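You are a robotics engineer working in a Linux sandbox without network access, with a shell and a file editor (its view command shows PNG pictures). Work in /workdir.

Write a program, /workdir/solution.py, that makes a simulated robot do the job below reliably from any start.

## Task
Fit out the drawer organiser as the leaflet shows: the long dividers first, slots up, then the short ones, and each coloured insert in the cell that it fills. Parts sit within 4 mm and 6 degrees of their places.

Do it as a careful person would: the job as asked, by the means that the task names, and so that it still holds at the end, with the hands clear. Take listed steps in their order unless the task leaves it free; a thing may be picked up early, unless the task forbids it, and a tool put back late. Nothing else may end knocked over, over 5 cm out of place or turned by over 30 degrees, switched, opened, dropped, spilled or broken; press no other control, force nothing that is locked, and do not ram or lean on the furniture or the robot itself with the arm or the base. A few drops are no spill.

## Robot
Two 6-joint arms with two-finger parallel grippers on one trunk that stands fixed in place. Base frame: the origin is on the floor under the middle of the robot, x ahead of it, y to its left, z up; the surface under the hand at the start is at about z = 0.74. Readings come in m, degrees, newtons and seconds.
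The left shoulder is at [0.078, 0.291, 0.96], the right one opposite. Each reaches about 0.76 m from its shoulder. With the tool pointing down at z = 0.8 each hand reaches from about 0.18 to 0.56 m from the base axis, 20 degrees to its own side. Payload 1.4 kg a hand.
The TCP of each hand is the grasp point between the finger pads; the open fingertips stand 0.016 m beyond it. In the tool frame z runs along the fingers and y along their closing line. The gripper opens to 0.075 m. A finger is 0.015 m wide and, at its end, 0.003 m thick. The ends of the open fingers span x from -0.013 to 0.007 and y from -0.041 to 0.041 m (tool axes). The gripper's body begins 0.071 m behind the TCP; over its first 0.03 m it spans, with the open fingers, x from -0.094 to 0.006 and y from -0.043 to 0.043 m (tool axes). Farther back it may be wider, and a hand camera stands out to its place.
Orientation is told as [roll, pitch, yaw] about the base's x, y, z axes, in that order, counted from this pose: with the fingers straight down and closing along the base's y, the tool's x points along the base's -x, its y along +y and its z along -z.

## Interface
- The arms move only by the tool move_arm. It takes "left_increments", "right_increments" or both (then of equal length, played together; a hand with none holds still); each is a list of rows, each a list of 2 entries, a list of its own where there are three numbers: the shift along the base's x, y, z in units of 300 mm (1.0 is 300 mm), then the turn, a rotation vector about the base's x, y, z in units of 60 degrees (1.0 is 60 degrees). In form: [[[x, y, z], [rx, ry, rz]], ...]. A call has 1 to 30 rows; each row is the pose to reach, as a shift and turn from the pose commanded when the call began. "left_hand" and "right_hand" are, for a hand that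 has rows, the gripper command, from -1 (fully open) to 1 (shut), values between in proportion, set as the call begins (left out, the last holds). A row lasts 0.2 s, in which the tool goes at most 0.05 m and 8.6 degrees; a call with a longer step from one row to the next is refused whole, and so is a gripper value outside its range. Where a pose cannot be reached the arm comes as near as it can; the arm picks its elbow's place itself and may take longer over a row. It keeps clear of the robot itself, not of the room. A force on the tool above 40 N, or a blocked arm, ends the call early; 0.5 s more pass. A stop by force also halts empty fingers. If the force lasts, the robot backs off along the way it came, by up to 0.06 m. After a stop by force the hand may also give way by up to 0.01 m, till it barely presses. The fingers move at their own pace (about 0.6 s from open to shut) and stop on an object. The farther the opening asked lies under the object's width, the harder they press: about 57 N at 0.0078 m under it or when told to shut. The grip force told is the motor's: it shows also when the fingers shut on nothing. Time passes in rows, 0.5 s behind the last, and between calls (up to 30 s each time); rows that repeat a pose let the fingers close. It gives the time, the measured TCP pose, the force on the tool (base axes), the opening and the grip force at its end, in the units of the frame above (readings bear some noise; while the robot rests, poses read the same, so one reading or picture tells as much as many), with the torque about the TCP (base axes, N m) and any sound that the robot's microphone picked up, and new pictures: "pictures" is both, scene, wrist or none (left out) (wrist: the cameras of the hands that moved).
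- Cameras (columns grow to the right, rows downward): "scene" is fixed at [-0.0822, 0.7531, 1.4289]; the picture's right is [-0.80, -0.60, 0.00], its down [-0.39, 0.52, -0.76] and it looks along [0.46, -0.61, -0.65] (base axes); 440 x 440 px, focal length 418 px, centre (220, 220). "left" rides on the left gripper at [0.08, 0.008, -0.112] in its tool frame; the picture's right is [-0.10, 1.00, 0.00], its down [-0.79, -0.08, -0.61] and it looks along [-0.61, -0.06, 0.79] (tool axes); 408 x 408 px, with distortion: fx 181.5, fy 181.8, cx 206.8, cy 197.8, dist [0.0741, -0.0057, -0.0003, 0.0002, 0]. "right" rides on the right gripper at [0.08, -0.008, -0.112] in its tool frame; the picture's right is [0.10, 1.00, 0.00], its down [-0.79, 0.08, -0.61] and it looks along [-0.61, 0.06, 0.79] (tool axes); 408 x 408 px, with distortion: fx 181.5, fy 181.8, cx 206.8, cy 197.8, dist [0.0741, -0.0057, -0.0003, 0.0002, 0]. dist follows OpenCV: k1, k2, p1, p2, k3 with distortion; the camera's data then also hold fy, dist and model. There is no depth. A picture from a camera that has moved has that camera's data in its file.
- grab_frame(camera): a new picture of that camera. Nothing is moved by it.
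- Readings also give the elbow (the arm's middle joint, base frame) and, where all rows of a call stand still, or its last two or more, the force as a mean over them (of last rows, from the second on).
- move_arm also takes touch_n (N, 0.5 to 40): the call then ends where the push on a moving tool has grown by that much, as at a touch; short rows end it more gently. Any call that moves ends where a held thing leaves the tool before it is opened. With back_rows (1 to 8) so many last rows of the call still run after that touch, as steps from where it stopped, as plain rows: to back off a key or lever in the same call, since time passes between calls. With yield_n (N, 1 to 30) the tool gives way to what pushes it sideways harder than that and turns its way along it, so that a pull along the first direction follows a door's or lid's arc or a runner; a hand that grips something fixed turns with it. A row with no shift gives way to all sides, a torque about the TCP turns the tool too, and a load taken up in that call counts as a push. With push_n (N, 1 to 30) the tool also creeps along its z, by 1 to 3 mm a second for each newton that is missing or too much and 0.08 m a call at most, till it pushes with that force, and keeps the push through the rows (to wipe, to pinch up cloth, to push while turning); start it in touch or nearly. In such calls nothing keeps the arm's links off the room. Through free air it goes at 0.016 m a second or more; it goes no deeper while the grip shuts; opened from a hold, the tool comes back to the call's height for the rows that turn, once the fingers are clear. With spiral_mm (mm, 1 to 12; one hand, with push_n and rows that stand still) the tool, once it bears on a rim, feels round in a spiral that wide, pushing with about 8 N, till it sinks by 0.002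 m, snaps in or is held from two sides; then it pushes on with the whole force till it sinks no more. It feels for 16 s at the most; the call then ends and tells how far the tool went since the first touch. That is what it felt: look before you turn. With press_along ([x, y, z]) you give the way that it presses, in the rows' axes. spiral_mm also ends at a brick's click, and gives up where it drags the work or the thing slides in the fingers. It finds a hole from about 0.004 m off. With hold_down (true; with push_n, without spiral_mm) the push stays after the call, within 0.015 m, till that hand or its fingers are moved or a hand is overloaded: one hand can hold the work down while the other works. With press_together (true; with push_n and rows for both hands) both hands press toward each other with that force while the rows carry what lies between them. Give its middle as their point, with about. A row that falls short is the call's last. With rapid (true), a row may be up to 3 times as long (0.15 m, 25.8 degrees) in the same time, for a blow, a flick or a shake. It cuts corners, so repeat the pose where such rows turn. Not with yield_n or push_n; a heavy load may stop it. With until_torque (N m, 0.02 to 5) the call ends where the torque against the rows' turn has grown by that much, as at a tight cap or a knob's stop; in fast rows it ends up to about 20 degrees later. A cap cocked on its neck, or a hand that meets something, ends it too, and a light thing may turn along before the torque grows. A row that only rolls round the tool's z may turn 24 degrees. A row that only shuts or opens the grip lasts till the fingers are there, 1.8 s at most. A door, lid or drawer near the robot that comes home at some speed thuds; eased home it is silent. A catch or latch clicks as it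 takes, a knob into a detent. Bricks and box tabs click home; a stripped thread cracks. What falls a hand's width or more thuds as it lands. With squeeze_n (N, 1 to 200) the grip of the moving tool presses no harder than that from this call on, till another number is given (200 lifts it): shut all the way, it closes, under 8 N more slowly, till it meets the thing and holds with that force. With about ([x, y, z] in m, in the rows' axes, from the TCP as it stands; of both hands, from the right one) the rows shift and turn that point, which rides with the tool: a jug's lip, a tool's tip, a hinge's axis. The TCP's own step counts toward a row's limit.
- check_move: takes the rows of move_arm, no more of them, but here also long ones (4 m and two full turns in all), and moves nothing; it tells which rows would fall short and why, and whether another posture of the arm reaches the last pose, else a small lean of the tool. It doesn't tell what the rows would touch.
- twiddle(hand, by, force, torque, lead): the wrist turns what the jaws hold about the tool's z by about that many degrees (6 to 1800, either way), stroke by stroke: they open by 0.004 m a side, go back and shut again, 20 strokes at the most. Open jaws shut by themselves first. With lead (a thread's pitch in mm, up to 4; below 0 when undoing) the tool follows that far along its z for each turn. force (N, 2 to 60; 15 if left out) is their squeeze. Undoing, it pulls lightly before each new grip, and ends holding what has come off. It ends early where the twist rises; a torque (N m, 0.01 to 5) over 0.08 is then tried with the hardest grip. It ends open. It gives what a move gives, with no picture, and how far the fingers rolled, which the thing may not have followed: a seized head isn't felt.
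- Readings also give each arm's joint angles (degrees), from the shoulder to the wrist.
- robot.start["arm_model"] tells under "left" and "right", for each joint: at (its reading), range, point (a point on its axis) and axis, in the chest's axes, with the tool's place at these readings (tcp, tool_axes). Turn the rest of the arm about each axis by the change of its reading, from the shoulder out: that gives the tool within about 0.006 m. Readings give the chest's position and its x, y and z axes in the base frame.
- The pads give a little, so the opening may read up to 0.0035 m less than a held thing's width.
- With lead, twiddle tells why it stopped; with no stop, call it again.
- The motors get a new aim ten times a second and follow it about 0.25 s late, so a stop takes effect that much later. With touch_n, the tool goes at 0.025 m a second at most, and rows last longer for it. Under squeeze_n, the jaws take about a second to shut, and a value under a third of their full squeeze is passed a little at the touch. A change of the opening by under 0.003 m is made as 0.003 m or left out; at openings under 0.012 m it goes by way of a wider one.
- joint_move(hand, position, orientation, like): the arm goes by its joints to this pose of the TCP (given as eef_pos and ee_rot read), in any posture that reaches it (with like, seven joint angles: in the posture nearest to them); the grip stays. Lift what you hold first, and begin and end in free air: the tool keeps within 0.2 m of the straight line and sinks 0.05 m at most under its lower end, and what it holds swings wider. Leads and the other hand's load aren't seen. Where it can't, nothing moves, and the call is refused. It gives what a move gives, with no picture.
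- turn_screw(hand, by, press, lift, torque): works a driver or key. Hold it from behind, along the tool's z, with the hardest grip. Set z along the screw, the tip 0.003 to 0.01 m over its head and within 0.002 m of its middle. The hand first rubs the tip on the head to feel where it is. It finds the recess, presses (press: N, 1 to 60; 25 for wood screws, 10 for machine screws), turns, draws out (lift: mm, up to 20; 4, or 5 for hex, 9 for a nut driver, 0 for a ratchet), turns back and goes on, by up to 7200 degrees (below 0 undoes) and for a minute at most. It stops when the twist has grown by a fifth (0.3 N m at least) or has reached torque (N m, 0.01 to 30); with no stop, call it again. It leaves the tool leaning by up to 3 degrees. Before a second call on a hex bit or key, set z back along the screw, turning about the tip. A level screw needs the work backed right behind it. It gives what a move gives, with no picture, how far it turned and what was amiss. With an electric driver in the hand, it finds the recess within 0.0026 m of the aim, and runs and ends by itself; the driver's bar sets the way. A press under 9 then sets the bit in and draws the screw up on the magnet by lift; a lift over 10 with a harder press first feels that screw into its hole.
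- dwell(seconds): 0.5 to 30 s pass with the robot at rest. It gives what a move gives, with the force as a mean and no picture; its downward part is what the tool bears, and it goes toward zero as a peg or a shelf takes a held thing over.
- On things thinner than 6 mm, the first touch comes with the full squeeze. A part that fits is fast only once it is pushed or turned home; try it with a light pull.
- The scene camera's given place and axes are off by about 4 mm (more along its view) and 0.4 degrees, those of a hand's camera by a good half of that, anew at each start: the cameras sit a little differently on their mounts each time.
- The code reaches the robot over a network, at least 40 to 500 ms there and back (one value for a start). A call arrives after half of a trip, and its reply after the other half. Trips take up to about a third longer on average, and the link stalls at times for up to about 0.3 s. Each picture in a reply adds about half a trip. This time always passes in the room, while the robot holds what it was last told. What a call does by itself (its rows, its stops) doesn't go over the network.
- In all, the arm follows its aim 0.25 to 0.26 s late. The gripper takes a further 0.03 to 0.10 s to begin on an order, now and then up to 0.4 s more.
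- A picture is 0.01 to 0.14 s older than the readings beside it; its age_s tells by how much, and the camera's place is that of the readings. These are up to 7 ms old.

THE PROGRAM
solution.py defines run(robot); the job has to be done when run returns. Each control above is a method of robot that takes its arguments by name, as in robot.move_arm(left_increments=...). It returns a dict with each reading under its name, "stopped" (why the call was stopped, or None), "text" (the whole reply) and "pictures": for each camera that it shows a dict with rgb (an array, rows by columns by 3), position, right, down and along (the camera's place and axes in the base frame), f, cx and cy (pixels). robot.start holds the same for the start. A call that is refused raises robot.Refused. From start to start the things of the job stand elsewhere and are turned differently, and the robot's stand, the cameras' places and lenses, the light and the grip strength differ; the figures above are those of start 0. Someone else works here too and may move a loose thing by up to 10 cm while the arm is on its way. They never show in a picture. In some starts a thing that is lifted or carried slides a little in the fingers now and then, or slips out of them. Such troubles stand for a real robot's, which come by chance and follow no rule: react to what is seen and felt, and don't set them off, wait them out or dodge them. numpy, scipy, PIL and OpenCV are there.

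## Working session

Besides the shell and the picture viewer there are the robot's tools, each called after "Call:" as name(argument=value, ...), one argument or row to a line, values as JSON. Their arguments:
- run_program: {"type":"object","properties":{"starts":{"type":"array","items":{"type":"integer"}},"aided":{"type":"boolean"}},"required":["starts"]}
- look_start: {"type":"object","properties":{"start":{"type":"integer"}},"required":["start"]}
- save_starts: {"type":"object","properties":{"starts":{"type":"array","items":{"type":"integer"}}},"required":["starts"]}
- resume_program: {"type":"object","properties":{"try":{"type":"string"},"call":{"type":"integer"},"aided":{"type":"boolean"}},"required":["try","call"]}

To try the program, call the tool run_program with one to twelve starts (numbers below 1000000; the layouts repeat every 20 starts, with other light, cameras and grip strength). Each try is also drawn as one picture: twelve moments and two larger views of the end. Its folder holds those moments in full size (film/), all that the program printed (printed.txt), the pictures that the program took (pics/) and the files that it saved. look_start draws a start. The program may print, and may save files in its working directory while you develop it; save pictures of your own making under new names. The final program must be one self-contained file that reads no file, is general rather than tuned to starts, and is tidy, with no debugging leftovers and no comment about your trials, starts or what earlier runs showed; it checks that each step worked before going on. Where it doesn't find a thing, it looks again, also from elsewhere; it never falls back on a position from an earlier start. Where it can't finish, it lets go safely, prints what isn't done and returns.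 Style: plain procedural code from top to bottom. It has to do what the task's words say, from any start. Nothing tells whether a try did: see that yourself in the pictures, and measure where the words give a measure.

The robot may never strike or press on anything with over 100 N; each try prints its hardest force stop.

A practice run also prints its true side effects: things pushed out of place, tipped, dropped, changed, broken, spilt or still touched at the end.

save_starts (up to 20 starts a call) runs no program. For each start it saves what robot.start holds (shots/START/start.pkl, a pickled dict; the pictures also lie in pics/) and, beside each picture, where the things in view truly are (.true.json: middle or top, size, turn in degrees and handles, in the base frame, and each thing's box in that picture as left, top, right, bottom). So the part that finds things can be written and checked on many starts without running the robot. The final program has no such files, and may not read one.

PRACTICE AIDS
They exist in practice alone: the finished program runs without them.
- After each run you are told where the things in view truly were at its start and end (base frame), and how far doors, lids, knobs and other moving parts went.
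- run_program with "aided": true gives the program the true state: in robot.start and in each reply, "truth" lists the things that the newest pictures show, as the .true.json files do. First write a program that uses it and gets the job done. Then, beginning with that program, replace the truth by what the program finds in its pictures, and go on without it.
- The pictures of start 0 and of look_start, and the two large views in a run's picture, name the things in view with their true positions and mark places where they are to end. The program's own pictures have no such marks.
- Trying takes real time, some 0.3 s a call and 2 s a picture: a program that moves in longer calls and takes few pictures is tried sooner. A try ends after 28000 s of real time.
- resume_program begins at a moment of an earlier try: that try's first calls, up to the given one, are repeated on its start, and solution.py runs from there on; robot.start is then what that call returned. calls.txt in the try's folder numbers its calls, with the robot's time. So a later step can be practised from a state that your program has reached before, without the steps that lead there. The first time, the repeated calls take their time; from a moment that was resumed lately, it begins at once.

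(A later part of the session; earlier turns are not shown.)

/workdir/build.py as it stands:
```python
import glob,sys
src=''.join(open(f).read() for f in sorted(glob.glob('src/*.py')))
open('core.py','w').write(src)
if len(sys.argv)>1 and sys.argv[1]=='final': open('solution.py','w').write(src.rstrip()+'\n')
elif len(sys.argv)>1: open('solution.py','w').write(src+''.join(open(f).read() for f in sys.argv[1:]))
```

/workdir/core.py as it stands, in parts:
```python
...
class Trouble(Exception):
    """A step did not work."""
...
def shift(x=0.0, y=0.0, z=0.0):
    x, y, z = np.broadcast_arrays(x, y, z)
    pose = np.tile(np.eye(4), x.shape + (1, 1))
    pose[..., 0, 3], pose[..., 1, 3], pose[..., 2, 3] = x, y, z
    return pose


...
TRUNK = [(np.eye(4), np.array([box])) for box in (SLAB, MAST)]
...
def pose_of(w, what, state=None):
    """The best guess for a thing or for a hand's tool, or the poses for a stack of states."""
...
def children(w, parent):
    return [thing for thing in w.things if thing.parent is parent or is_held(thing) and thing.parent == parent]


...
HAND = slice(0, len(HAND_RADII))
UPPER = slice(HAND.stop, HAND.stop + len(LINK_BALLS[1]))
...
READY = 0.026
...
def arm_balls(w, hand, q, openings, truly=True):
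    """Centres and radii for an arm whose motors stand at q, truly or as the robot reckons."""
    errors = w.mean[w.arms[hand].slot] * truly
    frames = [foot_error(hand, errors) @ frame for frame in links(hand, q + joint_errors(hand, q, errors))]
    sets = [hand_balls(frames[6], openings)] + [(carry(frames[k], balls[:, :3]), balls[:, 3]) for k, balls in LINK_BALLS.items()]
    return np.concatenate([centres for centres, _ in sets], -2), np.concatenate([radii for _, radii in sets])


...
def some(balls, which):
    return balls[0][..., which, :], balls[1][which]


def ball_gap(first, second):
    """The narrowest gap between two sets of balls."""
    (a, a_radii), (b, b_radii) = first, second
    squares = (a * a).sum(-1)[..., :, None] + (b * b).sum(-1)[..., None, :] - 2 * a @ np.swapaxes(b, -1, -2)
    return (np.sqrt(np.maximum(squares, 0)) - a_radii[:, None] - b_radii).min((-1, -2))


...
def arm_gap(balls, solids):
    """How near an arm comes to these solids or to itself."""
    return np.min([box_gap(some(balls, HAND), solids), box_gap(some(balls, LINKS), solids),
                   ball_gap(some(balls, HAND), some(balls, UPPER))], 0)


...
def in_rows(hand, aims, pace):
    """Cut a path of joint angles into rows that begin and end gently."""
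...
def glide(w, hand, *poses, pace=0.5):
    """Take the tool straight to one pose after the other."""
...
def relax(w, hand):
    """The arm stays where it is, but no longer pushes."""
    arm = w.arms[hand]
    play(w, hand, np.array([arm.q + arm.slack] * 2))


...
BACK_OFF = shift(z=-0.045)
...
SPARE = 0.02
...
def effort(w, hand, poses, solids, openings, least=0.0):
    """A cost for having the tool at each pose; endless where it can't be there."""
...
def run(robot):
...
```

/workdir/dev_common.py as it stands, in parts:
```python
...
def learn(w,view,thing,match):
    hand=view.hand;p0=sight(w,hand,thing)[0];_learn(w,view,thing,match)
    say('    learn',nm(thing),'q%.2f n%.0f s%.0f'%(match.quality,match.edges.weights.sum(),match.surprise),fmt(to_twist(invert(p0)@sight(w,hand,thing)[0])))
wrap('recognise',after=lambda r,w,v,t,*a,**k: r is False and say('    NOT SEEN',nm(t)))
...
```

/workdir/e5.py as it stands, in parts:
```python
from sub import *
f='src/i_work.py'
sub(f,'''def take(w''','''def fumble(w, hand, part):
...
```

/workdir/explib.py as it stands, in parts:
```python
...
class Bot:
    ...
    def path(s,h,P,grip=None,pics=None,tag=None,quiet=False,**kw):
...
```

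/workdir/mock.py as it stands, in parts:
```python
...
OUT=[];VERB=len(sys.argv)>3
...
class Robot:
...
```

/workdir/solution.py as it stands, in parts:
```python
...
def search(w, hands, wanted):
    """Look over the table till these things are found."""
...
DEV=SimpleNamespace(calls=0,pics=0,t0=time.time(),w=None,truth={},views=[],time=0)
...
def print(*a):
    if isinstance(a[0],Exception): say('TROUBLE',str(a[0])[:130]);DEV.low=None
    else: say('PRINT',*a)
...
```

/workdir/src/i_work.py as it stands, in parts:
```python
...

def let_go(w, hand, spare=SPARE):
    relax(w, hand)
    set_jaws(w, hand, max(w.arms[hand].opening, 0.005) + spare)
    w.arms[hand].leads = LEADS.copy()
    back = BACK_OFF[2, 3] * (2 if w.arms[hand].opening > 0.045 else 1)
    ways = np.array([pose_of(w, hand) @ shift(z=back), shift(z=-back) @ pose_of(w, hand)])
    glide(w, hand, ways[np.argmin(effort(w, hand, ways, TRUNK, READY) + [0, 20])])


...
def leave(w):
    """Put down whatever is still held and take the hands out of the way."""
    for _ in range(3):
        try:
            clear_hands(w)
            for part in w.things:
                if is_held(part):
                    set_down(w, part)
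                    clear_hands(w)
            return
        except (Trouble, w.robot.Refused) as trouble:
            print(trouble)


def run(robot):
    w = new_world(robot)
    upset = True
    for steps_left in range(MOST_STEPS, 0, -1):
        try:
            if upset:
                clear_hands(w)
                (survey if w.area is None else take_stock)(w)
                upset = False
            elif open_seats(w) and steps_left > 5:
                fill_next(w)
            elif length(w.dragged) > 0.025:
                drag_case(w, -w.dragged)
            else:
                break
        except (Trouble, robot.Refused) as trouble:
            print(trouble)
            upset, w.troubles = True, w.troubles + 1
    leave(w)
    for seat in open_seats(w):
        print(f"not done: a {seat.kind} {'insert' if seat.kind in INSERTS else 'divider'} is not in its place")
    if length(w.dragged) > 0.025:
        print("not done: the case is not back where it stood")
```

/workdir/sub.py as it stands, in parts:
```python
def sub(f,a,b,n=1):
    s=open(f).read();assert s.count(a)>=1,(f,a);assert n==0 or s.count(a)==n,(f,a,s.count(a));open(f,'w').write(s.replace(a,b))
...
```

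View /workdir/runs/037_start2/film.png

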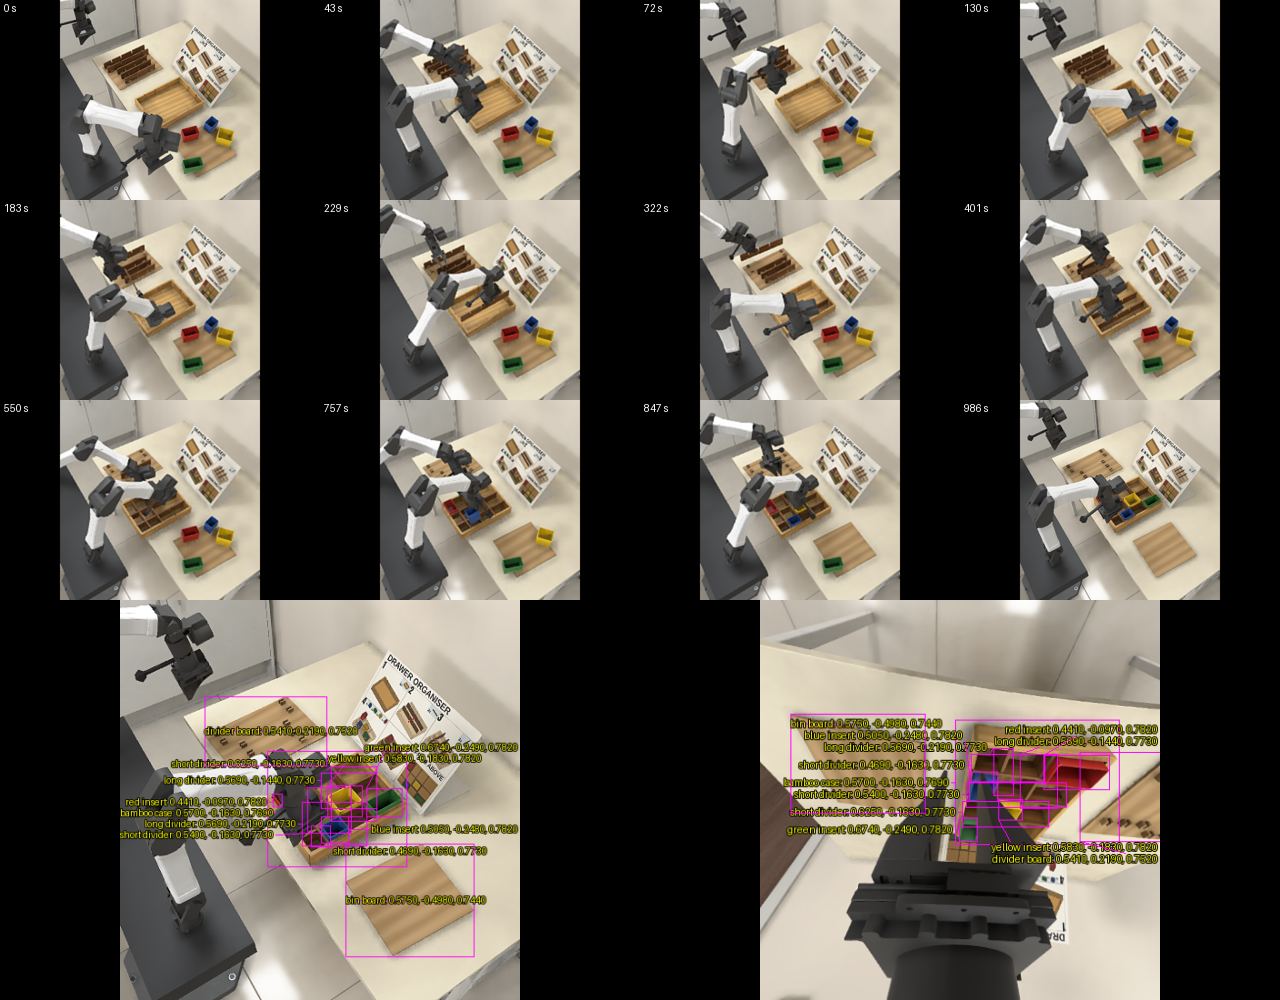

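```bash
cd /workdir && cp -r src src_run037; grep -n -B12 -A8 'cannot reach' runs/037_start2/log.txt | cut -c1-170; grep -n -B8 -A8 'no clear way' runs/037_start9/log.txt | cut -c1-170
```

```text
895-493     learn blue q0.57 n90 s4 [-0.9 1.2 1.2 | 0.28 -0.24 0.11]
896-493 LOWERED [0.0 0.0 0.0 | -0.00 0.00 0.00]
897-493 TAKE right yellow 39,8,31/-90:-24
898-493 PRINT roll26
899-496 snap 172 right t=789 cam [ 51.2 -53.1  90.6]
900-496     learn case q0.76 n106 s3 [-0.9 -0.2 -1.0 | -0.01 0.17 -0.04]
901-496     learn yellow q0.74 n141 s2 [-1.1 -0.9 -2.2 | 3.23 0.28 -0.29]
902-499 snap 173 right t=794 cam [ 54.5 -53.2  87.2]
903-499     learn case q0.35 n14 s8 [-2.1 0.7 -0.5 | 0.07 0.25 0.08]
904-499     learn yellow q0.63 n122 s4 [-0.7 0.9 1.2 | -0.02 0.15 -0.07]
905-500 MOVED yellow insert [0.687, -0.519, 0.783] 128.0 [0.685, -0.532, 0.798] 117.0
906-500   shut 0.002
907:500 TROUBLE the right arm cannot reach
908-507 snap 174 left t=807 cam [ 38.   41.4 100.9]
909-507     learn rack q0.60 n266 s2 [-0.0 -1.1 0.2 | -0.06 -0.02 -0.07]
910-508 LOWER yellow right 36,9,32/-90:-23 [ 13.5 -18.5]
911-511 snap 175 left t=815 cam [54.3  8.  99.3]
912-511     learn case q0.68 n784 s11 [-1.2 -2.1 -0.2 | -0.08 0.06 -0.15]
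913-511     learn yellow q0.54 n162 s3 [-0.7 0.2 -1.9 | 0.63 0.36 0.04]
914-511   feet seen l 1.9 7.8 83.2 | 3.0 6.5 83.4
915-512   feet move -0.1 5.8 80.3 | 0.7 4.9 79.6 F [-2.7, 0.4, 1.0] lead [ 0.   0.6 -0.3 -1.  -0.4 -0.1]
398-183     learn short3 q0.78 n199 s5 [-0.1 -0.5 -0.6 | 0.11 -0.09 -0.34]
399-183     votes short3 91.9 36
400-184 snap 74 left t=334 cam [ 35.4   9.2 103.7]
401-184     learn case q0.73 n407 s6 [-0.7 -0.1 -0.1 | 0.01 0.10 -0.01]
402-184     learn rack q0.75 n153 s1 [0.3 0.1 -0.1 | -0.00 -0.02 -0.04]
403-184     learn short3 q0.67 n63 s9 [-0.0 0.6 -0.2 | -0.08 -0.04 -0.13]
404-184 TAKE right short3 -97,0,0/0:-64
405-184 PRINT end
406:185 TROUBLE no clear way for the right arm
407-191 snap 75 right t=352 cam [ 36.2   2.4 113.3]
408-191     learn case q0.70 n731 s5 [-1.5 0.8 -0.0 | 0.10 0.07 0.14]
409-191     learn rack q0.68 n98 s1 [0.1 0.1 0.3 | 0.04 0.00 -0.02]
410-191     learn short3 q0.64 n167 s0 [0.9 0.5 -0.0 | 0.02 -0.04 0.07]
411-191     votes short3 104.5 36
412-191 HANDOVER short3 [0.45 0.08 0.95] hd 36 lean 32
413-194 snap 76 right t=358 cam [ 39.2 -10.3 101.7]
414-194     learn case q0.70 n74 s2 [-0.9 0.9 -0.1 | 0.03 0.06 0.12]
```

```bash
cd /workdir && python3 - <<'EOF'
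from sub import sub
sub('src/i_work.py','except (Trouble, w.robot.Refused) as trouble:','except (Trouble, ValueError, w.robot.Refused) as trouble:')
sub('src/i_work.py','except (Trouble, robot.Refused) as trouble:','except (Trouble, ValueError, robot.Refused) as trouble:')
EOF
grep -n 'except' src/*.py; cat src/d_vision.py; cat m0.txt m1.txt | wc -l; grep -c FAIL m0.txt m1.txt
```

```text
src/f_motion.py:187:    except w.robot.Refused:
src/i_work.py:380:        except (Trouble, ValueError, w.robot.Refused) as trouble:
src/i_work.py:399:        except (Trouble, ValueError, robot.Refused) as trouble:
# ---------------------------------------------------------------- pictures

FINGER = np.array([(0.008, -0.001, 0.018), (0.008, 0.004, 0.018), (-0.014, 0.004, 0.018), (-0.014, -0.001, 0.018),
                   (0.007, 0.028, -0.066), (0.007, -0.001, -0.066), (-0.06, -0.001, -0.066), (-0.06, 0.028, -0.066)])
PALM = np.array([(x, y, z) for x in (0.008, -0.094) for y in (-0.055, 0.055) for z in (-0.064, -0.105)])


def ramp(value, low, high):
    return np.clip((value - low) / (high - low), 0, 1)


def project(lens, points):
    """Pixels for points in the camera's frame."""
    flat = points[..., :2] / np.maximum(points[..., 2:], 1e-3)
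    k1, k2, p1, p2 = lens["dist"][:4]
    x, y = flat[..., 0], flat[..., 1]
    r2 = np.minimum(x * x + y * y, 6)
    gain = 1 + k1 * r2 + k2 * r2 * r2
    return np.stack([(x * gain + 2 * p1 * x * y + p2 * (r2 + 2 * x * x)) * lens["f"] + lens["cx"] - 0.5,
                     (y * gain + 2 * p2 * x * y + p1 * (r2 + 2 * y * y)) * lens["fy"] + lens["cy"] - 0.5], -1)


def pick_pixels(image, pixels, mode=cv2.INTER_LINEAR):
    """The image at a two-dimensional array of pixels; zero outside."""
    pixels = np.clip(pixels, -50, 1000).astype(np.float32)
    return cv2.remap(image, pixels[..., 0], pixels[..., 1], mode)


def free_pixels(w, hand, opening):
    """One where the camera is not looking at its own gripper."""
    arm = w.arms[hand]
    free = np.ones(arm.lens["rgb"].shape[:2], np.float32)
    finger = FINGER + [0, opening / 2, 0]
    for part in (finger, finger * [1, -1, 1], PALM):
        pixels = project(arm.lens, carry(invert(arm.mount), part))
        cv2.fillConvexPoly(free, cv2.convexHull(np.round(pixels).astype(np.int32)), 0)
    free[int(0.72 * len(free)):] = 0
    free[0] = free[:, 0] = free[:, -1] = 0
    return cv2.erode(free, np.ones((5, 5)))


def make_view(w, hand, picture):
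    """Balance a picture on the grey of the gripper and sort its pixels by colour."""
    rgb = picture["rgb"].astype(np.float32)
    grey = rgb[350:400, 180:240].mean((0, 1))
    rgb *= grey.mean() / grey
    soft = np.log(cv2.GaussianBlur(rgb, (0, 0), 0.8) + 8)
    warm, deep = soft[..., 0] - soft[..., 1], soft[..., 1] - soft[..., 2]
    colours = {"red": ramp(warm - 0.5 * deep, 0.35, 0.6), "green": ramp(-warm + 0.5 * deep, 0.25, 0.45) * ramp(-warm, 0.05, 0.2),
               "blue": ramp(-deep, 0.15, 0.35), "yellow": ramp(deep - 2 * warm, 0.3, 0.55) * ramp(-warm, 0.1, -0.02)}
    plastic = np.maximum.reduce(list(colours.values()))
    glaring = picture["rgb"][..., 0] > 250
    colours["wood"] = ramp(warm + deep, 0.16, 0.3) * np.maximum(ramp(warm, 0.02, 0.08), glaring) * (1 - plastic)
    return SimpleNamespace(hand=hand, lens=picture, rgb=cv2.GaussianBlur(rgb, (0, 0), 0.5), colours=colours,
                           free=free_pixels(w, hand, w.arms[hand].opening), camera=camera_pose(w, hand),
                           other_arm=standing_balls(w, OTHER[hand]))


def first_hit(origin, rays, shape):
    """How far each ray goes till it meets the shape (all in the shape's frame)."""
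    def entries(boxes, directions):
        steps = (boxes[None] - origin) / np.where(directions == 0, 1e-9, directions)[:, None, None]
        near, far = steps.min(2).max(2), steps.max(2).min(2)
        return np.where((near < far) & (far > 0), near, np.inf).min(1)
    distance = entries(shape.bounds[None], rays)
    close = np.isfinite(distance)
    distance[close] = entries(shape.boxes, rays[close])
    return distance


def nearest_hit(solids, rays):
    """How far each ray from the camera goes till it meets one of these posed shapes."""
    return np.min([first_hit(invert(at)[:3, 3], rays @ at[:3, :3], shape) for at, shape in solids], 0)


def hidden(points, centres, radii):
    """Which points lie behind a ball, all in the camera's frame."""
    distance = length(points)[..., None]
    ahead = points / distance @ np.swapaxes(centres, -1, -2)
    return ((length(centres)[..., None, :] ** 2 - ahead ** 2 < radii ** 2) & (ahead > 0) & (ahead - radii < distance)).any(-1)


def visible_edges(w, view, group, pose):
    """The edge points of a group of things that the camera can see, with the group's first at this pose."""
    back = invert(pose_of(w, group[0]))
    frames = [back @ pose_of(w, thing) for thing in group]
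    points = np.vstack([carry(frame, thing.shape.points) for frame, thing in zip(frames, group)])
    tangents = np.vstack([thing.shape.tangents @ frame[:3, :3].T for frame, thing in zip(frames, group)])
    weights = np.concatenate([thing.shape.weights for thing in group])
    edge = np.concatenate([thing.shape.edge + 200 * i for i, thing in enumerate(group)])
    bulges = np.vstack([thing.shape.bulges @ frame[:3, :3].T for frame, thing in zip(frames, group)])
    across = np.cross(points - invert(pose)[:3, 3], tangents)
    across *= (length(bulges) * np.sign((across * bulges).sum(1)) / (length(across) + 1e-12))[:, None]
    points += np.where(((across * bulges).sum(1) > 0.68 * length(bulges) ** 2)[:, None], across, bulges)
    seen = carry(pose, points)
    pixels = project(view.lens, seen)
    keep = np.flatnonzero((seen[:, 2] > 0.03) & (pick_pixels(view.free, pixels[None])[0] > 0.99))
    distance = length(seen)
    rays = seen / distance[:, None]

    own = [(pose @ frame, thing.shape) for frame, thing in zip(frames, group)]
    others = [(invert(view.camera) @ pose_of(w, thing), thing.shape) for thing in w.things
              if is_found(thing) and not any(thing is member for member in group)]

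    keep = keep[nearest_hit(own + others, rays[keep]) > distance[keep] - 0.0015]
    keep = keep[~hidden(seen[keep], carry(invert(view.camera), view.other_arm[0]), view.other_arm[1])]

    along = project(view.lens, carry(pose, points[keep] + 1e-4 * tangents[keep])) - pixels[keep]
    normals = along[:, ::-1] * [1, -1] / (length(along)[:, None] + 1e-12)
    sideways = np.cross(rays[keep], tangents[keep] @ pose[:3, :3].T)
    sideways *= (np.sign(((project(view.lens, seen[keep] + 1e-4 * sideways) - pixels[keep]) * normals).sum(1))
                 / (length(sideways) + 1e-12))[:, None]
    beside = np.stack([nearest_hit(own, rays[keep] + side * 0.008 * sideways) for side in (-1, 1)], 1)
    faint = (beside.max(1) < distance[keep] + 0.012) & (group[0].name in INSERTS)
    return SimpleNamespace(points=points[keep], normals=normals, edge=edge[keep], solid=np.isfinite(beside),
                           weights=weights[keep] * np.minimum(1, length(along) * 20) * np.where(faint, 0.25, 1),
                           colour=np.array([thing.shape.colour for thing in group])[edge[keep] // 200])


def edge_slopes(view, edges, pose):
    """Where the edge points lie in the picture, and how far a twist of the thing moves them across their edges."""
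    pixels = project(view.lens, carry(pose @ from_twist(np.vstack([np.zeros(6), 1e-5 * np.eye(6)])), edges.points))
    return pixels[0], ((pixels[1:] - pixels[0]) * edges.normals).sum(-1).T / 1e-5


def edge_profiles(view, edges, pixels, reach):
    """Across each edge point, in half pixels: the contrast, and how well an edge there would suit the model."""
    offsets = np.arange(-2 * reach - 4, 2 * reach + 5) / 2
    line = pixels[:, None] + offsets[None, :, None] * edges.normals[:, None]
    along = (edges.normals[:, ::-1] * [1, -1])[:, None]
    rgb = sum(pick_pixels(view.rgb, line + step * along, cv2.INTER_CUBIC) for step in (-1, 0, 1)) / 3
    contrast = length(rgb[:, 2:] - rgb[:, :-2])
    light = rgb[:, 2:-2].mean(2) + 40
    contrast, peak = contrast[:, 1:-1], (contrast[:, 1:-1] >= contrast[:, :-2]) & (contrast[:, 1:-1] > contrast[:, 2:])
    own = np.zeros(line.shape[:2], np.float32)
    for colour in set(edges.colour):
        own[edges.colour == colour] = pick_pixels(view.colours[colour], line[edges.colour == colour])
    sides = np.stack([own[:, :-6], own[:, 6:]], -1)
    solid = edges.solid[:, None]
    inside = (sides * solid).sum(-1) / np.maximum(solid.sum(-1), 1) + ~solid.any(-1)
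    outside = ((1 - sides) * ~solid).sum(-1) / np.maximum((~solid).sum(-1), 1)
    strength = (contrast / light) ** 2
    suit = (peak * strength / (strength + 0.07 ** 2) * (pick_pixels(view.free, line[:, 2:-2]) > 0.99))[:, 1:-1]
    return contrast, suit * np.minimum(1, 0.1 + 1.3 * inside), 1 + outside


def search_twist(w, slopes, scores, reach, centre, cov, prior):
    """The twist that lays most edge points on edges, by drawing ever closer around the best draws."""
    rows = np.arange(len(slopes))
    for _ in range(7):
        draws = centre + w.random.standard_normal((900, 6)) @ np.linalg.cholesky(cov + 1e-14 * np.eye(6)).T
        offsets = 2 * draws @ slopes.T
        blur = max(1.0, 0.3 * np.median(offsets.std(0)))
        soft = gaussian_filter1d(maximum_filter1d(scores, 2 * int(blur) + 1, axis=1), blur, axis=1)
        index = np.clip(np.round(offsets).astype(int) + 2 * reach + 1, 0, scores.shape[1] - 1)
        total = soft[rows, index].sum(1) - prior(draws)
        best = draws[np.argsort(-total)[:60]]
        centre, cov = best.mean(0), 1.3 * np.cov(best.T) + 0.03 * cov
    return centre


def expect(w, hand, thing):
    """The pose in which a camera should see a thing, and its covariance."""
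    pose, slopes = sight(w, hand, thing)
    return pose, slopes @ w.cov @ slopes.T + doubt_about(spread(0.02, 0.005))


def match_edges(w, view, group, start, cov):
    """Lay a group's edges on the picture, near this pose from the camera; None if too little is in view."""
    certainty = np.linalg.inv(cov)
    pose = start

    for scale in (1.3, 0.5):
        edges = visible_edges(w, view, group, pose)
        if edges.weights.sum() < 8:
            return None
        pixels, slopes = edge_slopes(view, edges, pose)
        doubt = scale * np.percentile(np.sqrt(((slopes @ cov) * slopes).sum(1)), 80)
        if doubt < 0.6:
            break
        reach = int(min(3 * doubt + 3, 45))
        _, suit, bonus = edge_profiles(view, edges, pixels, reach)
        chosen = w.random.permutation(len(pixels))[:500]
        weights = edges.weights[chosen] * min(60, edges.weights.sum()) / edges.weights[chosen].sum()
        gone = to_twist(invert(start) @ pose)
        pose = pose @ from_twist(search_twist(
            w, slopes[chosen], (suit * bonus)[chosen] * weights[:, None], reach, np.zeros(6), scale ** 2 * cov,
            lambda draws: 0.5 * (((draws + gone) @ certainty) * (draws + gone)).sum(1)))

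    for width in (1.5, 1.0, 0.8):
        if width >= 1:
            edges = visible_edges(w, view, group, pose)
        if edges.weights.sum() < 8:
            return None
        pixels, slopes = edge_slopes(view, edges, pose)
        contrast, suit, bonus = edge_profiles(view, edges, pixels, 3)
        offsets = (np.arange(suit.shape[1]) - suit.shape[1] // 2) / 2
        rows, best = np.arange(len(suit)), (suit * bonus * np.exp(-0.5 * (offsets / width) ** 2)).argmax(1)
        before, top, after = (contrast[rows, best + k] for k in range(3))
        found = offsets[best] + np.clip(0.25 * (before - after) / np.minimum(before - 2 * top + after, -1e-6), -0.25, 0.25)
        trust = edges.weights * suit[rows, best]
        on_edge = np.bincount(edges.edge, trust)[edges.edge]
        variance = 0.25 ** 2 + 0.5 * on_edge * (0.15 ** 2 + (0.00012 * length(slopes[:, :3])) ** 2)
        gone, step = to_twist(invert(start) @ pose), np.zeros(6)
        for _ in range(4):
            weights = trust / variance / (1 + ((found - slopes @ step) / (0.5 * width)) ** 2) ** 2
            information = slopes.T @ (slopes * weights[:, None])
            step = np.linalg.solve(information + certainty, slopes.T @ (weights * found) - certainty @ gone)
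        pose = pose @ from_twist(step)

    misses = found - slopes @ step
    gone = gone + step
    score = (trust * np.exp(-0.5 * (misses / 0.6) ** 2)).sum()
    return SimpleNamespace(pose=pose, information=information, pull=slopes.T @ (weights * misses), score=score,
                           quality=score / edges.weights.sum(), merit=score - 0.25 * edges.weights.sum(),
                           surprise=gone @ certainty @ gone,
                           edges=edges, misses=misses, trust=trust)


103
m0.txt:0
m1.txt:0
```

```bash
cd /workdir && python3 build.py final && cat > unused.py <<'EOF'
import ast,re,collections
src=open('solution.py').read();t=ast.parse(src)
loads=collections.Counter(n.id for n in ast.walk(t) if isinstance(n,ast.Name) and isinstance(n.ctx,ast.Load))
attrs=collections.Counter(n.attr for n in ast.walk(t) if isinstance(n,ast.Attribute) and isinstance(n.ctx,ast.Load))
strs=collections.Counter(n.value for n in ast.walk(t) if isinstance(n,ast.Constant) and isinstance(n.value,str))
for n in t.body:
    if isinstance(n,ast.FunctionDef) and not loads[n.name]: print('unused def',n.name)
    if isinstance(n,ast.Assign):
        for m in ast.walk(n.targets[0]):
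            if isinstance(m,ast.Name) and not loads[m.id]: print('unused const',m.id)
    if isinstance(n,(ast.Import,ast.ImportFrom)):
        for a in n.names:
            if not loads[a.asname or a.name]: print('unused import',a.name)
for n in ast.walk(t):
    if isinstance(n,ast.Call) and getattr(n.func,'id','') in('SimpleNamespace','dict'):
        for k in n.keywords:
            if k.arg and not attrs[k.arg] and not strs[k.arg]: print('unused field',k.arg,n.lineno)
    if isinstance(n,ast.FunctionDef):
        L={m.id for m in ast.walk(n) if isinstance(m,ast.Name) and isinstance(m.ctx,ast.Load)}
        S={m.id for m in ast.walk(n) if isinstance(m,ast.Name) and isinstance(m.ctx,ast.Store)}|{a.arg for a in n.args.args}
        for s in S-L-{'_'}: print('unused local',n.name,s)
print('max line',max(map(len,src.split('\n'))),'lines',src.count('\n'))
print([l for l in src.split('\n') if re.search(r'open\(|pickle|DEV|truth|TODO',l)])
EOF
python3 unused.py; grep -n '#' solution.py; grep -n 'surprise\|\.misses\|\.trust' *.py | grep -v '^solution\|^core\|^final' | cut -c1-80
```

```text
unused def run
unused field surprise 731
unused field misses 731
unused field trust 731
max line 140 lines 2123
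[]
25:# ---------------------------------------------------------------- poses
86:# ---------------------------------------------------------------- the arms
100:# What is unknown about an arm: zero of each joint, shift and tilt of its foot, seat of its camera,
101:# sag of four joints for each N m, and what is left over in each joint at the present posture.
227:# ---------------------------------------------------------------- the parts (sizes in mm)
370:# ---------------------------------------------------------------- what is known
518:# ---------------------------------------------------------------- pictures
737:# ---------------------------------------------------------------- keeping clear
739:# Balls (x, y, z, radius in mm) that cover a finger, the rest of the hand, and the links behind it.
870:# ---------------------------------------------------------------- moving
1062:# ---------------------------------------------------------------- finding things
1305:# ---------------------------------------------------------------- finding a part that has fallen
1440:# ---------------------------------------------------------------- choosing grips
1718:# ---------------------------------------------------------------- handling the parts
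2000:# ---------------------------------------------------------------- the job
dev_common.py:58:    say('    learn',nm(thing),'q%.2f n%.0f s%.0f'%(match.qualit
t1.py:34:            d=to_twist(p0@invert(m.pose));out.append([m.quality,m.surpr
t1.py:35:        out=np.array(out);print(run,src,'%.1fs'%(time.time()-t0),'q',np
t10.py:11:        print('    ',' '.join('%d:%d/%.2f/%.1f'%(k,(e.edge==k).sum(),(
t12.py:10:                m=match_edges(w,vv,[p],*expect(w,vv.hand,p));learn(w,v
t13.py:7:        print(n,'q%.2f'%m.quality,' '.join('%d:%d/%.1f/%.1f'%(k,e.weigh
t2.py:18:        out.append('%s q%.2f s%.1f %.0f'%(g[0].name,m.quality,m.surpris
t30.py:28:        out.append('%s %2d %s n%4.0f q%.2f s%3.0f hit %d/10 badq %s t%
```

```bash
cd /workdir && python3 - <<'EOF'
from sub import sub
sub('src/d_vision.py','''    gone = gone + step
    score =''','''    score =''')
sub('src/d_vision.py','''    return SimpleNamespace(pose=pose, information=information, pull=slopes.T @ (weights * misses), score=score,
                           quality=score / edges.weights.sum(), merit=score - 0.25 * edges.weights.sum(),
                           surprise=gone @ certainty @ gone,
                           edges=edges, misses=misses, trust=trust)
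''','''    return SimpleNamespace(pose=pose, information=information, pull=slopes.T @ (weights * misses), edges=edges, score=score,
                           quality=score / edges.weights.sum(), merit=score - 0.25 * edges.weights.sum())
''')
sub('dev_common.py',"'q%.2f n%.0f s%.0f'%(match.quality,match.edges.weights.sum(),match.surprise)","'q%.2f n%.0f'%(match.quality,match.edges.weights.sum())")
EOF
python3 build.py final && python3 unused.py && python3 -c "import solution" && cp solution.py final_v2.py && cp -r src src_v2; cat m0.txt m1.txt | wc -l; grep -c FAIL m0.txt m1.txt; tail -12 src/d_vision.py
```

```text
unused def run
max line 140 lines 2120
[]
120
m0.txt:1
m1.txt:0
        for _ in range(4):
            weights = trust / variance / (1 + ((found - slopes @ step) / (0.5 * width)) ** 2) ** 2
            information = slopes.T @ (slopes * weights[:, None])
            step = np.linalg.solve(information + certainty, slopes.T @ (weights * found) - certainty @ gone)
        pose = pose @ from_twist(step)

    misses = found - slopes @ step
    score = (trust * np.exp(-0.5 * (misses / 0.6) ** 2)).sum()
    return SimpleNamespace(pose=pose, information=information, pull=slopes.T @ (weights * misses), edges=edges, score=score,
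                           quality=score / edges.weights.sum(), merit=score - 0.25 * edges.weights.sum())
```

```bash
cd /workdir && grep -h -E 'FAIL|\[|!' m0.txt m1.txt | cut -c1-460; cat t51.py
```

```text
12 ok case 480,-59,93 > lR > lR > sR > sR > sR rR bR yR down:green !load -1 gL |129s
63 FAIL {moved case} case 432,54,-93 drag80 lL lL sL sL sL rR bR yR [right refused [31. -3.]] [right refused [139.  -3.]] drag-80 [not done: a green insert is not in its place] |40s
68 ok case 477,49,-87 lL lL sL sL sL rL bR yR gR !load -0 |37s
85 ok case 507,-99,87 drag30 > lR > lR > sR > sR > sR rR bR !load -3 yR gR drag-30 |48s
import mock,core,sys,builtins
from core import *
np.set_printoptions(precision=1,suppress=True,linewidth=200)
print=builtins.print
class Stop(Exception): pass
def lose(w,part):
    P=pose_of(w,part);print('LOST',part.name,P[:3,3]*1e3,'hd %.0f'%heading(P),'case',pose_of(w,w.case)[:2,3]*1e3,'rack',pose_of(w,w.rack)[:2,3]*1e3,'area',w.area.ravel()*1e3,'dragged',w.dragged*1e3)
    T=handover_table(w,part)
    print(' pick',[(h,'%.1f'%pick_costs(w,h,part,T.grips).min(),np.isfinite(pick_costs(w,h,part,T.grips)).sum()) for h in HANDS])
    for seat in open_seats(w):
        if seat.kind!=part.name: continue
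        for g in seat.goals:
            r=plan_route(w,part,g)
            print(' seat',g[:2,3]*1e3,'place',[(h,'%.1f'%place_costs(w,h,part,T.grips,g).min(),int(np.isfinite(place_costs(w,h,part,T.grips,g)).sum())) for h in HANDS],'route',['%.1f'%r.costs[h].min() for h in HANDS],'plan',plan_pick(w,part,r)[:2])
    print(' pull',plan_pull(w,open_seats(w)),'drag',[plan_drag(w,np.array([-p,0,0]))[:2] for p in(.03,.06)])
    w.robot=None;import pickle;pickle.dump((w,part),open('mk/%d.pkl'%mock.SEED,'wb'));raise Stop
core.lose=lose
for s in sys.argv[1:]:
    mock.SEED=int(s);mock.OUT.clear();mock.VERB=False
    try: core.run(mock.Robot())
    except Stop: pass
    print(s,' '.join(mock.OUT))
```

```bash
cd /workdir && cat > t57.py <<'EOF'
import mock,core,sys,builtins,traceback
from core import *
np.set_printoptions(precision=1,suppress=True,linewidth=200)
print=builtins.print
f=core.follow;n=[0]
def follow(w,hand,path,pace=1.):
    try: f(w,hand,path,pace)
    except Trouble as t:
        n[0]+=1
        if n[0]<7:
            arm=w.arms[hand];rows=in_rows(hand,[arm.q,*path],1.)
            print(t,[s.name for s in traceback.extract_stack()[-6:-1]],'held',[p.name for p in children(w,hand)],'q',arm.q,'to',path[-1])
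            B=arm_balls(w,hand,rows,arm.opening,truly=False)
            print('   gap',arm_gap(B,TRUNK)*1e3,'self',ball_gap(some(B,HAND),some(B,UPPER))*1e3,'tool',pose_of(w,hand)[:3,3]*1e3)
        raise
core.follow=follow
for s in sys.argv[1:]:
    mock.SEED=int(s);mock.OUT.clear();mock.VERB=False
    core.run(mock.Robot())
    print(s,' '.join(mock.OUT)[:700])
EOF
OMP_NUM_THREADS=1 python3 t57.py 63
```

```text
right refused [31. -3.] ['bring', 'h', 'lower', 'let_go', 'glide'] held [] q [ 58.9  43.8  80.8  38.1 112.6  54.9] to [ 61.   38.9  79.3  45.3 113.   57.1]
   gap [6.6 0.7 2.6] self [235.  232.4 231.1] tool [334.   77.6 815.7]
right refused [139.  -3.] ['<module>', 'run', 'clear_hands', 'let_go', 'glide'] held [] q [ 58.9  43.8  80.8  38.1 112.6  54.9] to [ 61.   38.9  79.3  45.3 113.   57.1]
   gap [6.6 0.7 2.6] self [235.  232.4 231.1] tool [334.   77.6 815.7]
right refused [139.  -3.] ['<module>', 'run', 'clear_hands', 'let_go', 'glide'] held [] q [ 58.9  43.8  80.8  38.1 112.6  54.9] to [ 61.   38.9  79.3  45.3 113.   57.1]
   gap [6.6 0.7 2.6] self [235.  232.4 231.1] tool [334.   77.6 815.7]
right refused [139.  -3.] ['<module>', 'run', 'clear_hands', 'let_go', 'glide'] held [] q [ 58.9  43.8  80.8  38.1 112.6  54.9] to [ 61.   38.9  79.3  45.3 113.   57.1]
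   gap [6.6 0.7 2.6] self [235.  232.4 231.1] tool [334.   77.6 815.7]
right refused [139.  -3.] ['<module>', 'run', 'clear_hands', 'let_go', 'glide'] held [] q [ 58.9  43.8  80.8  38.1 112.6  54.9] to [ 61.   38.9  79.3  45.3 113.   57.1]
   gap [6.6 0.7 2.6] self [235.  232.4 231.1] tool [334.   77.6 815.7]
right refused [139.  -3.] ['<module>', 'run', 'clear_hands', 'let_go', 'glide'] held [] q [ 58.9  43.8  80.8  38.1 112.6  54.9] to [ 61.   38.9  79.3  45.3 113.   57.1]
   gap [6.6 0.7 2.6] self [235.  232.4 231.1] tool [334.   77.6 815.7]
63 {moved case} case 432,54,-93 drag80 lL lL sL sL sL rR bR yR [right refused [31. -3.]] [right refused [139.  -3.]] [right refused [139.  -3.]] [right refused [139.  -3.]] [right refused [139.  -3.]] [right refused [139.  -3.]] [right refused [139.  -3.]] [right refused [139.  -3.]] [right refused [139.  -3.]] [right refused [139.  -3.]] [right refused [139.  -3.]] [right refused [139.  -3.]] [right refused [139.  -3.]] [right refused [139.  -3.]] [right refused [139.  -3.]] [right refused [139.  -3.]] [right refused [139.  -3.]] drag-80 [not done: a green insert is not in its place]
```

```bash
cd /workdir && grep -h '^SLAB' src_ctx2/*.py src_ctx3/*.py src_ctx4/*.py src_ctx5/*.py src_ctx6/*.py src/*.py; grep -l 'out of reach' runs/03[0-7]_start*/log.txt runs/03[34]_start*/printed.txt 2>/dev/null; grep -h 'fall short' runs/03[0-7]_start*/log.txt | cut -c1-260 | sort | uniq -c | sort -rn | head
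```

```text
SLAB = ((-0.2, -0.45, 0.8), (0.145, 0.45, 0.897))
SLAB = ((-0.2, -0.46, 0.79), (0.164, 0.46, 0.91))
SLAB = ((-0.2, -0.46, 0.79), (0.164, 0.46, 0.91))
SLAB = ((-0.2, -0.46, 0.79), (0.164, 0.46, 0.91))
SLAB = ((-0.2, -0.46, 0.79), (0.164, 0.46, 0.91))
SLAB = ((-0.2, -0.46, 0.79), (0.164, 0.46, 0.91))
runs/036_start150/log.txt
runs/033_start107/printed.txt
runs/034_start113/printed.txt
      1 242   TEXT None right hand would fall short: row 7, 8, 9 (row 7: the arm would meet the other arm; short by 0.005 m and 0.0 degrees; no clear posture reaches the last pose from here; it does with the tool turned by [0.0, -15.0, 1.0] degrees about the base axes
```

```bash
cd /workdir && python3 - <<'EOF'
from sub import sub
sub('src/i_work.py','''def let_go(w, hand, spare=SPARE):
    relax(w, hand)
''','''def let_go(w, hand, spare=SPARE):
    """Open the jaws and draw back along the fingers; failing that, more away from the trunk or straight up."""
    relax(w, hand)
''')
sub('src/i_work.py','''    back = BACK_OFF[2, 3] * (2 if w.arms[hand].opening > 0.045 else 1)
    ways = np.array([pose_of(w, hand) @ shift(z=back), shift(z=-back) @ pose_of(w, hand)])
    glide(w, hand, ways[np.argmin(effort(w, hand, ways, TRUNK, READY) + [0, 20])])
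''','''    pose, back = pose_of(w, hand), BACK_OFF[2, 3] * (2 if w.arms[hand].opening > 0.045 else 1)
    ways = np.array([pose @ shift(z=back), shift(0.012) @ pose @ shift(z=back), shift(z=-back) @ pose])
    for way in ways[np.argsort(effort(w, hand, ways, TRUNK, READY) + [0, 20, 20])]:
        try:
            return glide(w, hand, way)
        except Trouble as trouble:
            print(trouble)
    raise Trouble(f"the {hand} hand cannot draw back")
''')
EOF
python3 build.py final && OMP_NUM_THREADS=1 python3 t57.py 63
```

```text
right refused [31. -3.] ['bring', 'h', 'lower', 'let_go', 'glide'] held [] q [ 58.9  43.8  80.8  38.1 112.6  54.9] to [ 61.   38.9  79.3  45.3 113.   57.1]
   gap [6.6 0.7 2.6] self [235.  232.4 231.1] tool [334.   77.6 815.7]
63 {moved case} case 432,54,-93 drag80 lL lL sL sL sL rR bR yR [right refused [31. -3.]] gR drag-80
```

```bash
cd /workdir && python3 unused.py && cp solution.py final_v2.py && rm -rf src_v2 && cp -r src src_v2; (OMP_NUM_THREADS=1 OPENBLAS_NUM_THREADS=1 nohup python3 mock.py 126 186 > m2.txt 2>&1 &) ; (OMP_NUM_THREADS=1 OPENBLAS_NUM_THREADS=1 nohup python3 mock.py 186 246 > m3.txt 2>&1 &) ; sleep 2
```

```text
unused def run
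max line 140 lines 2126
[]
```

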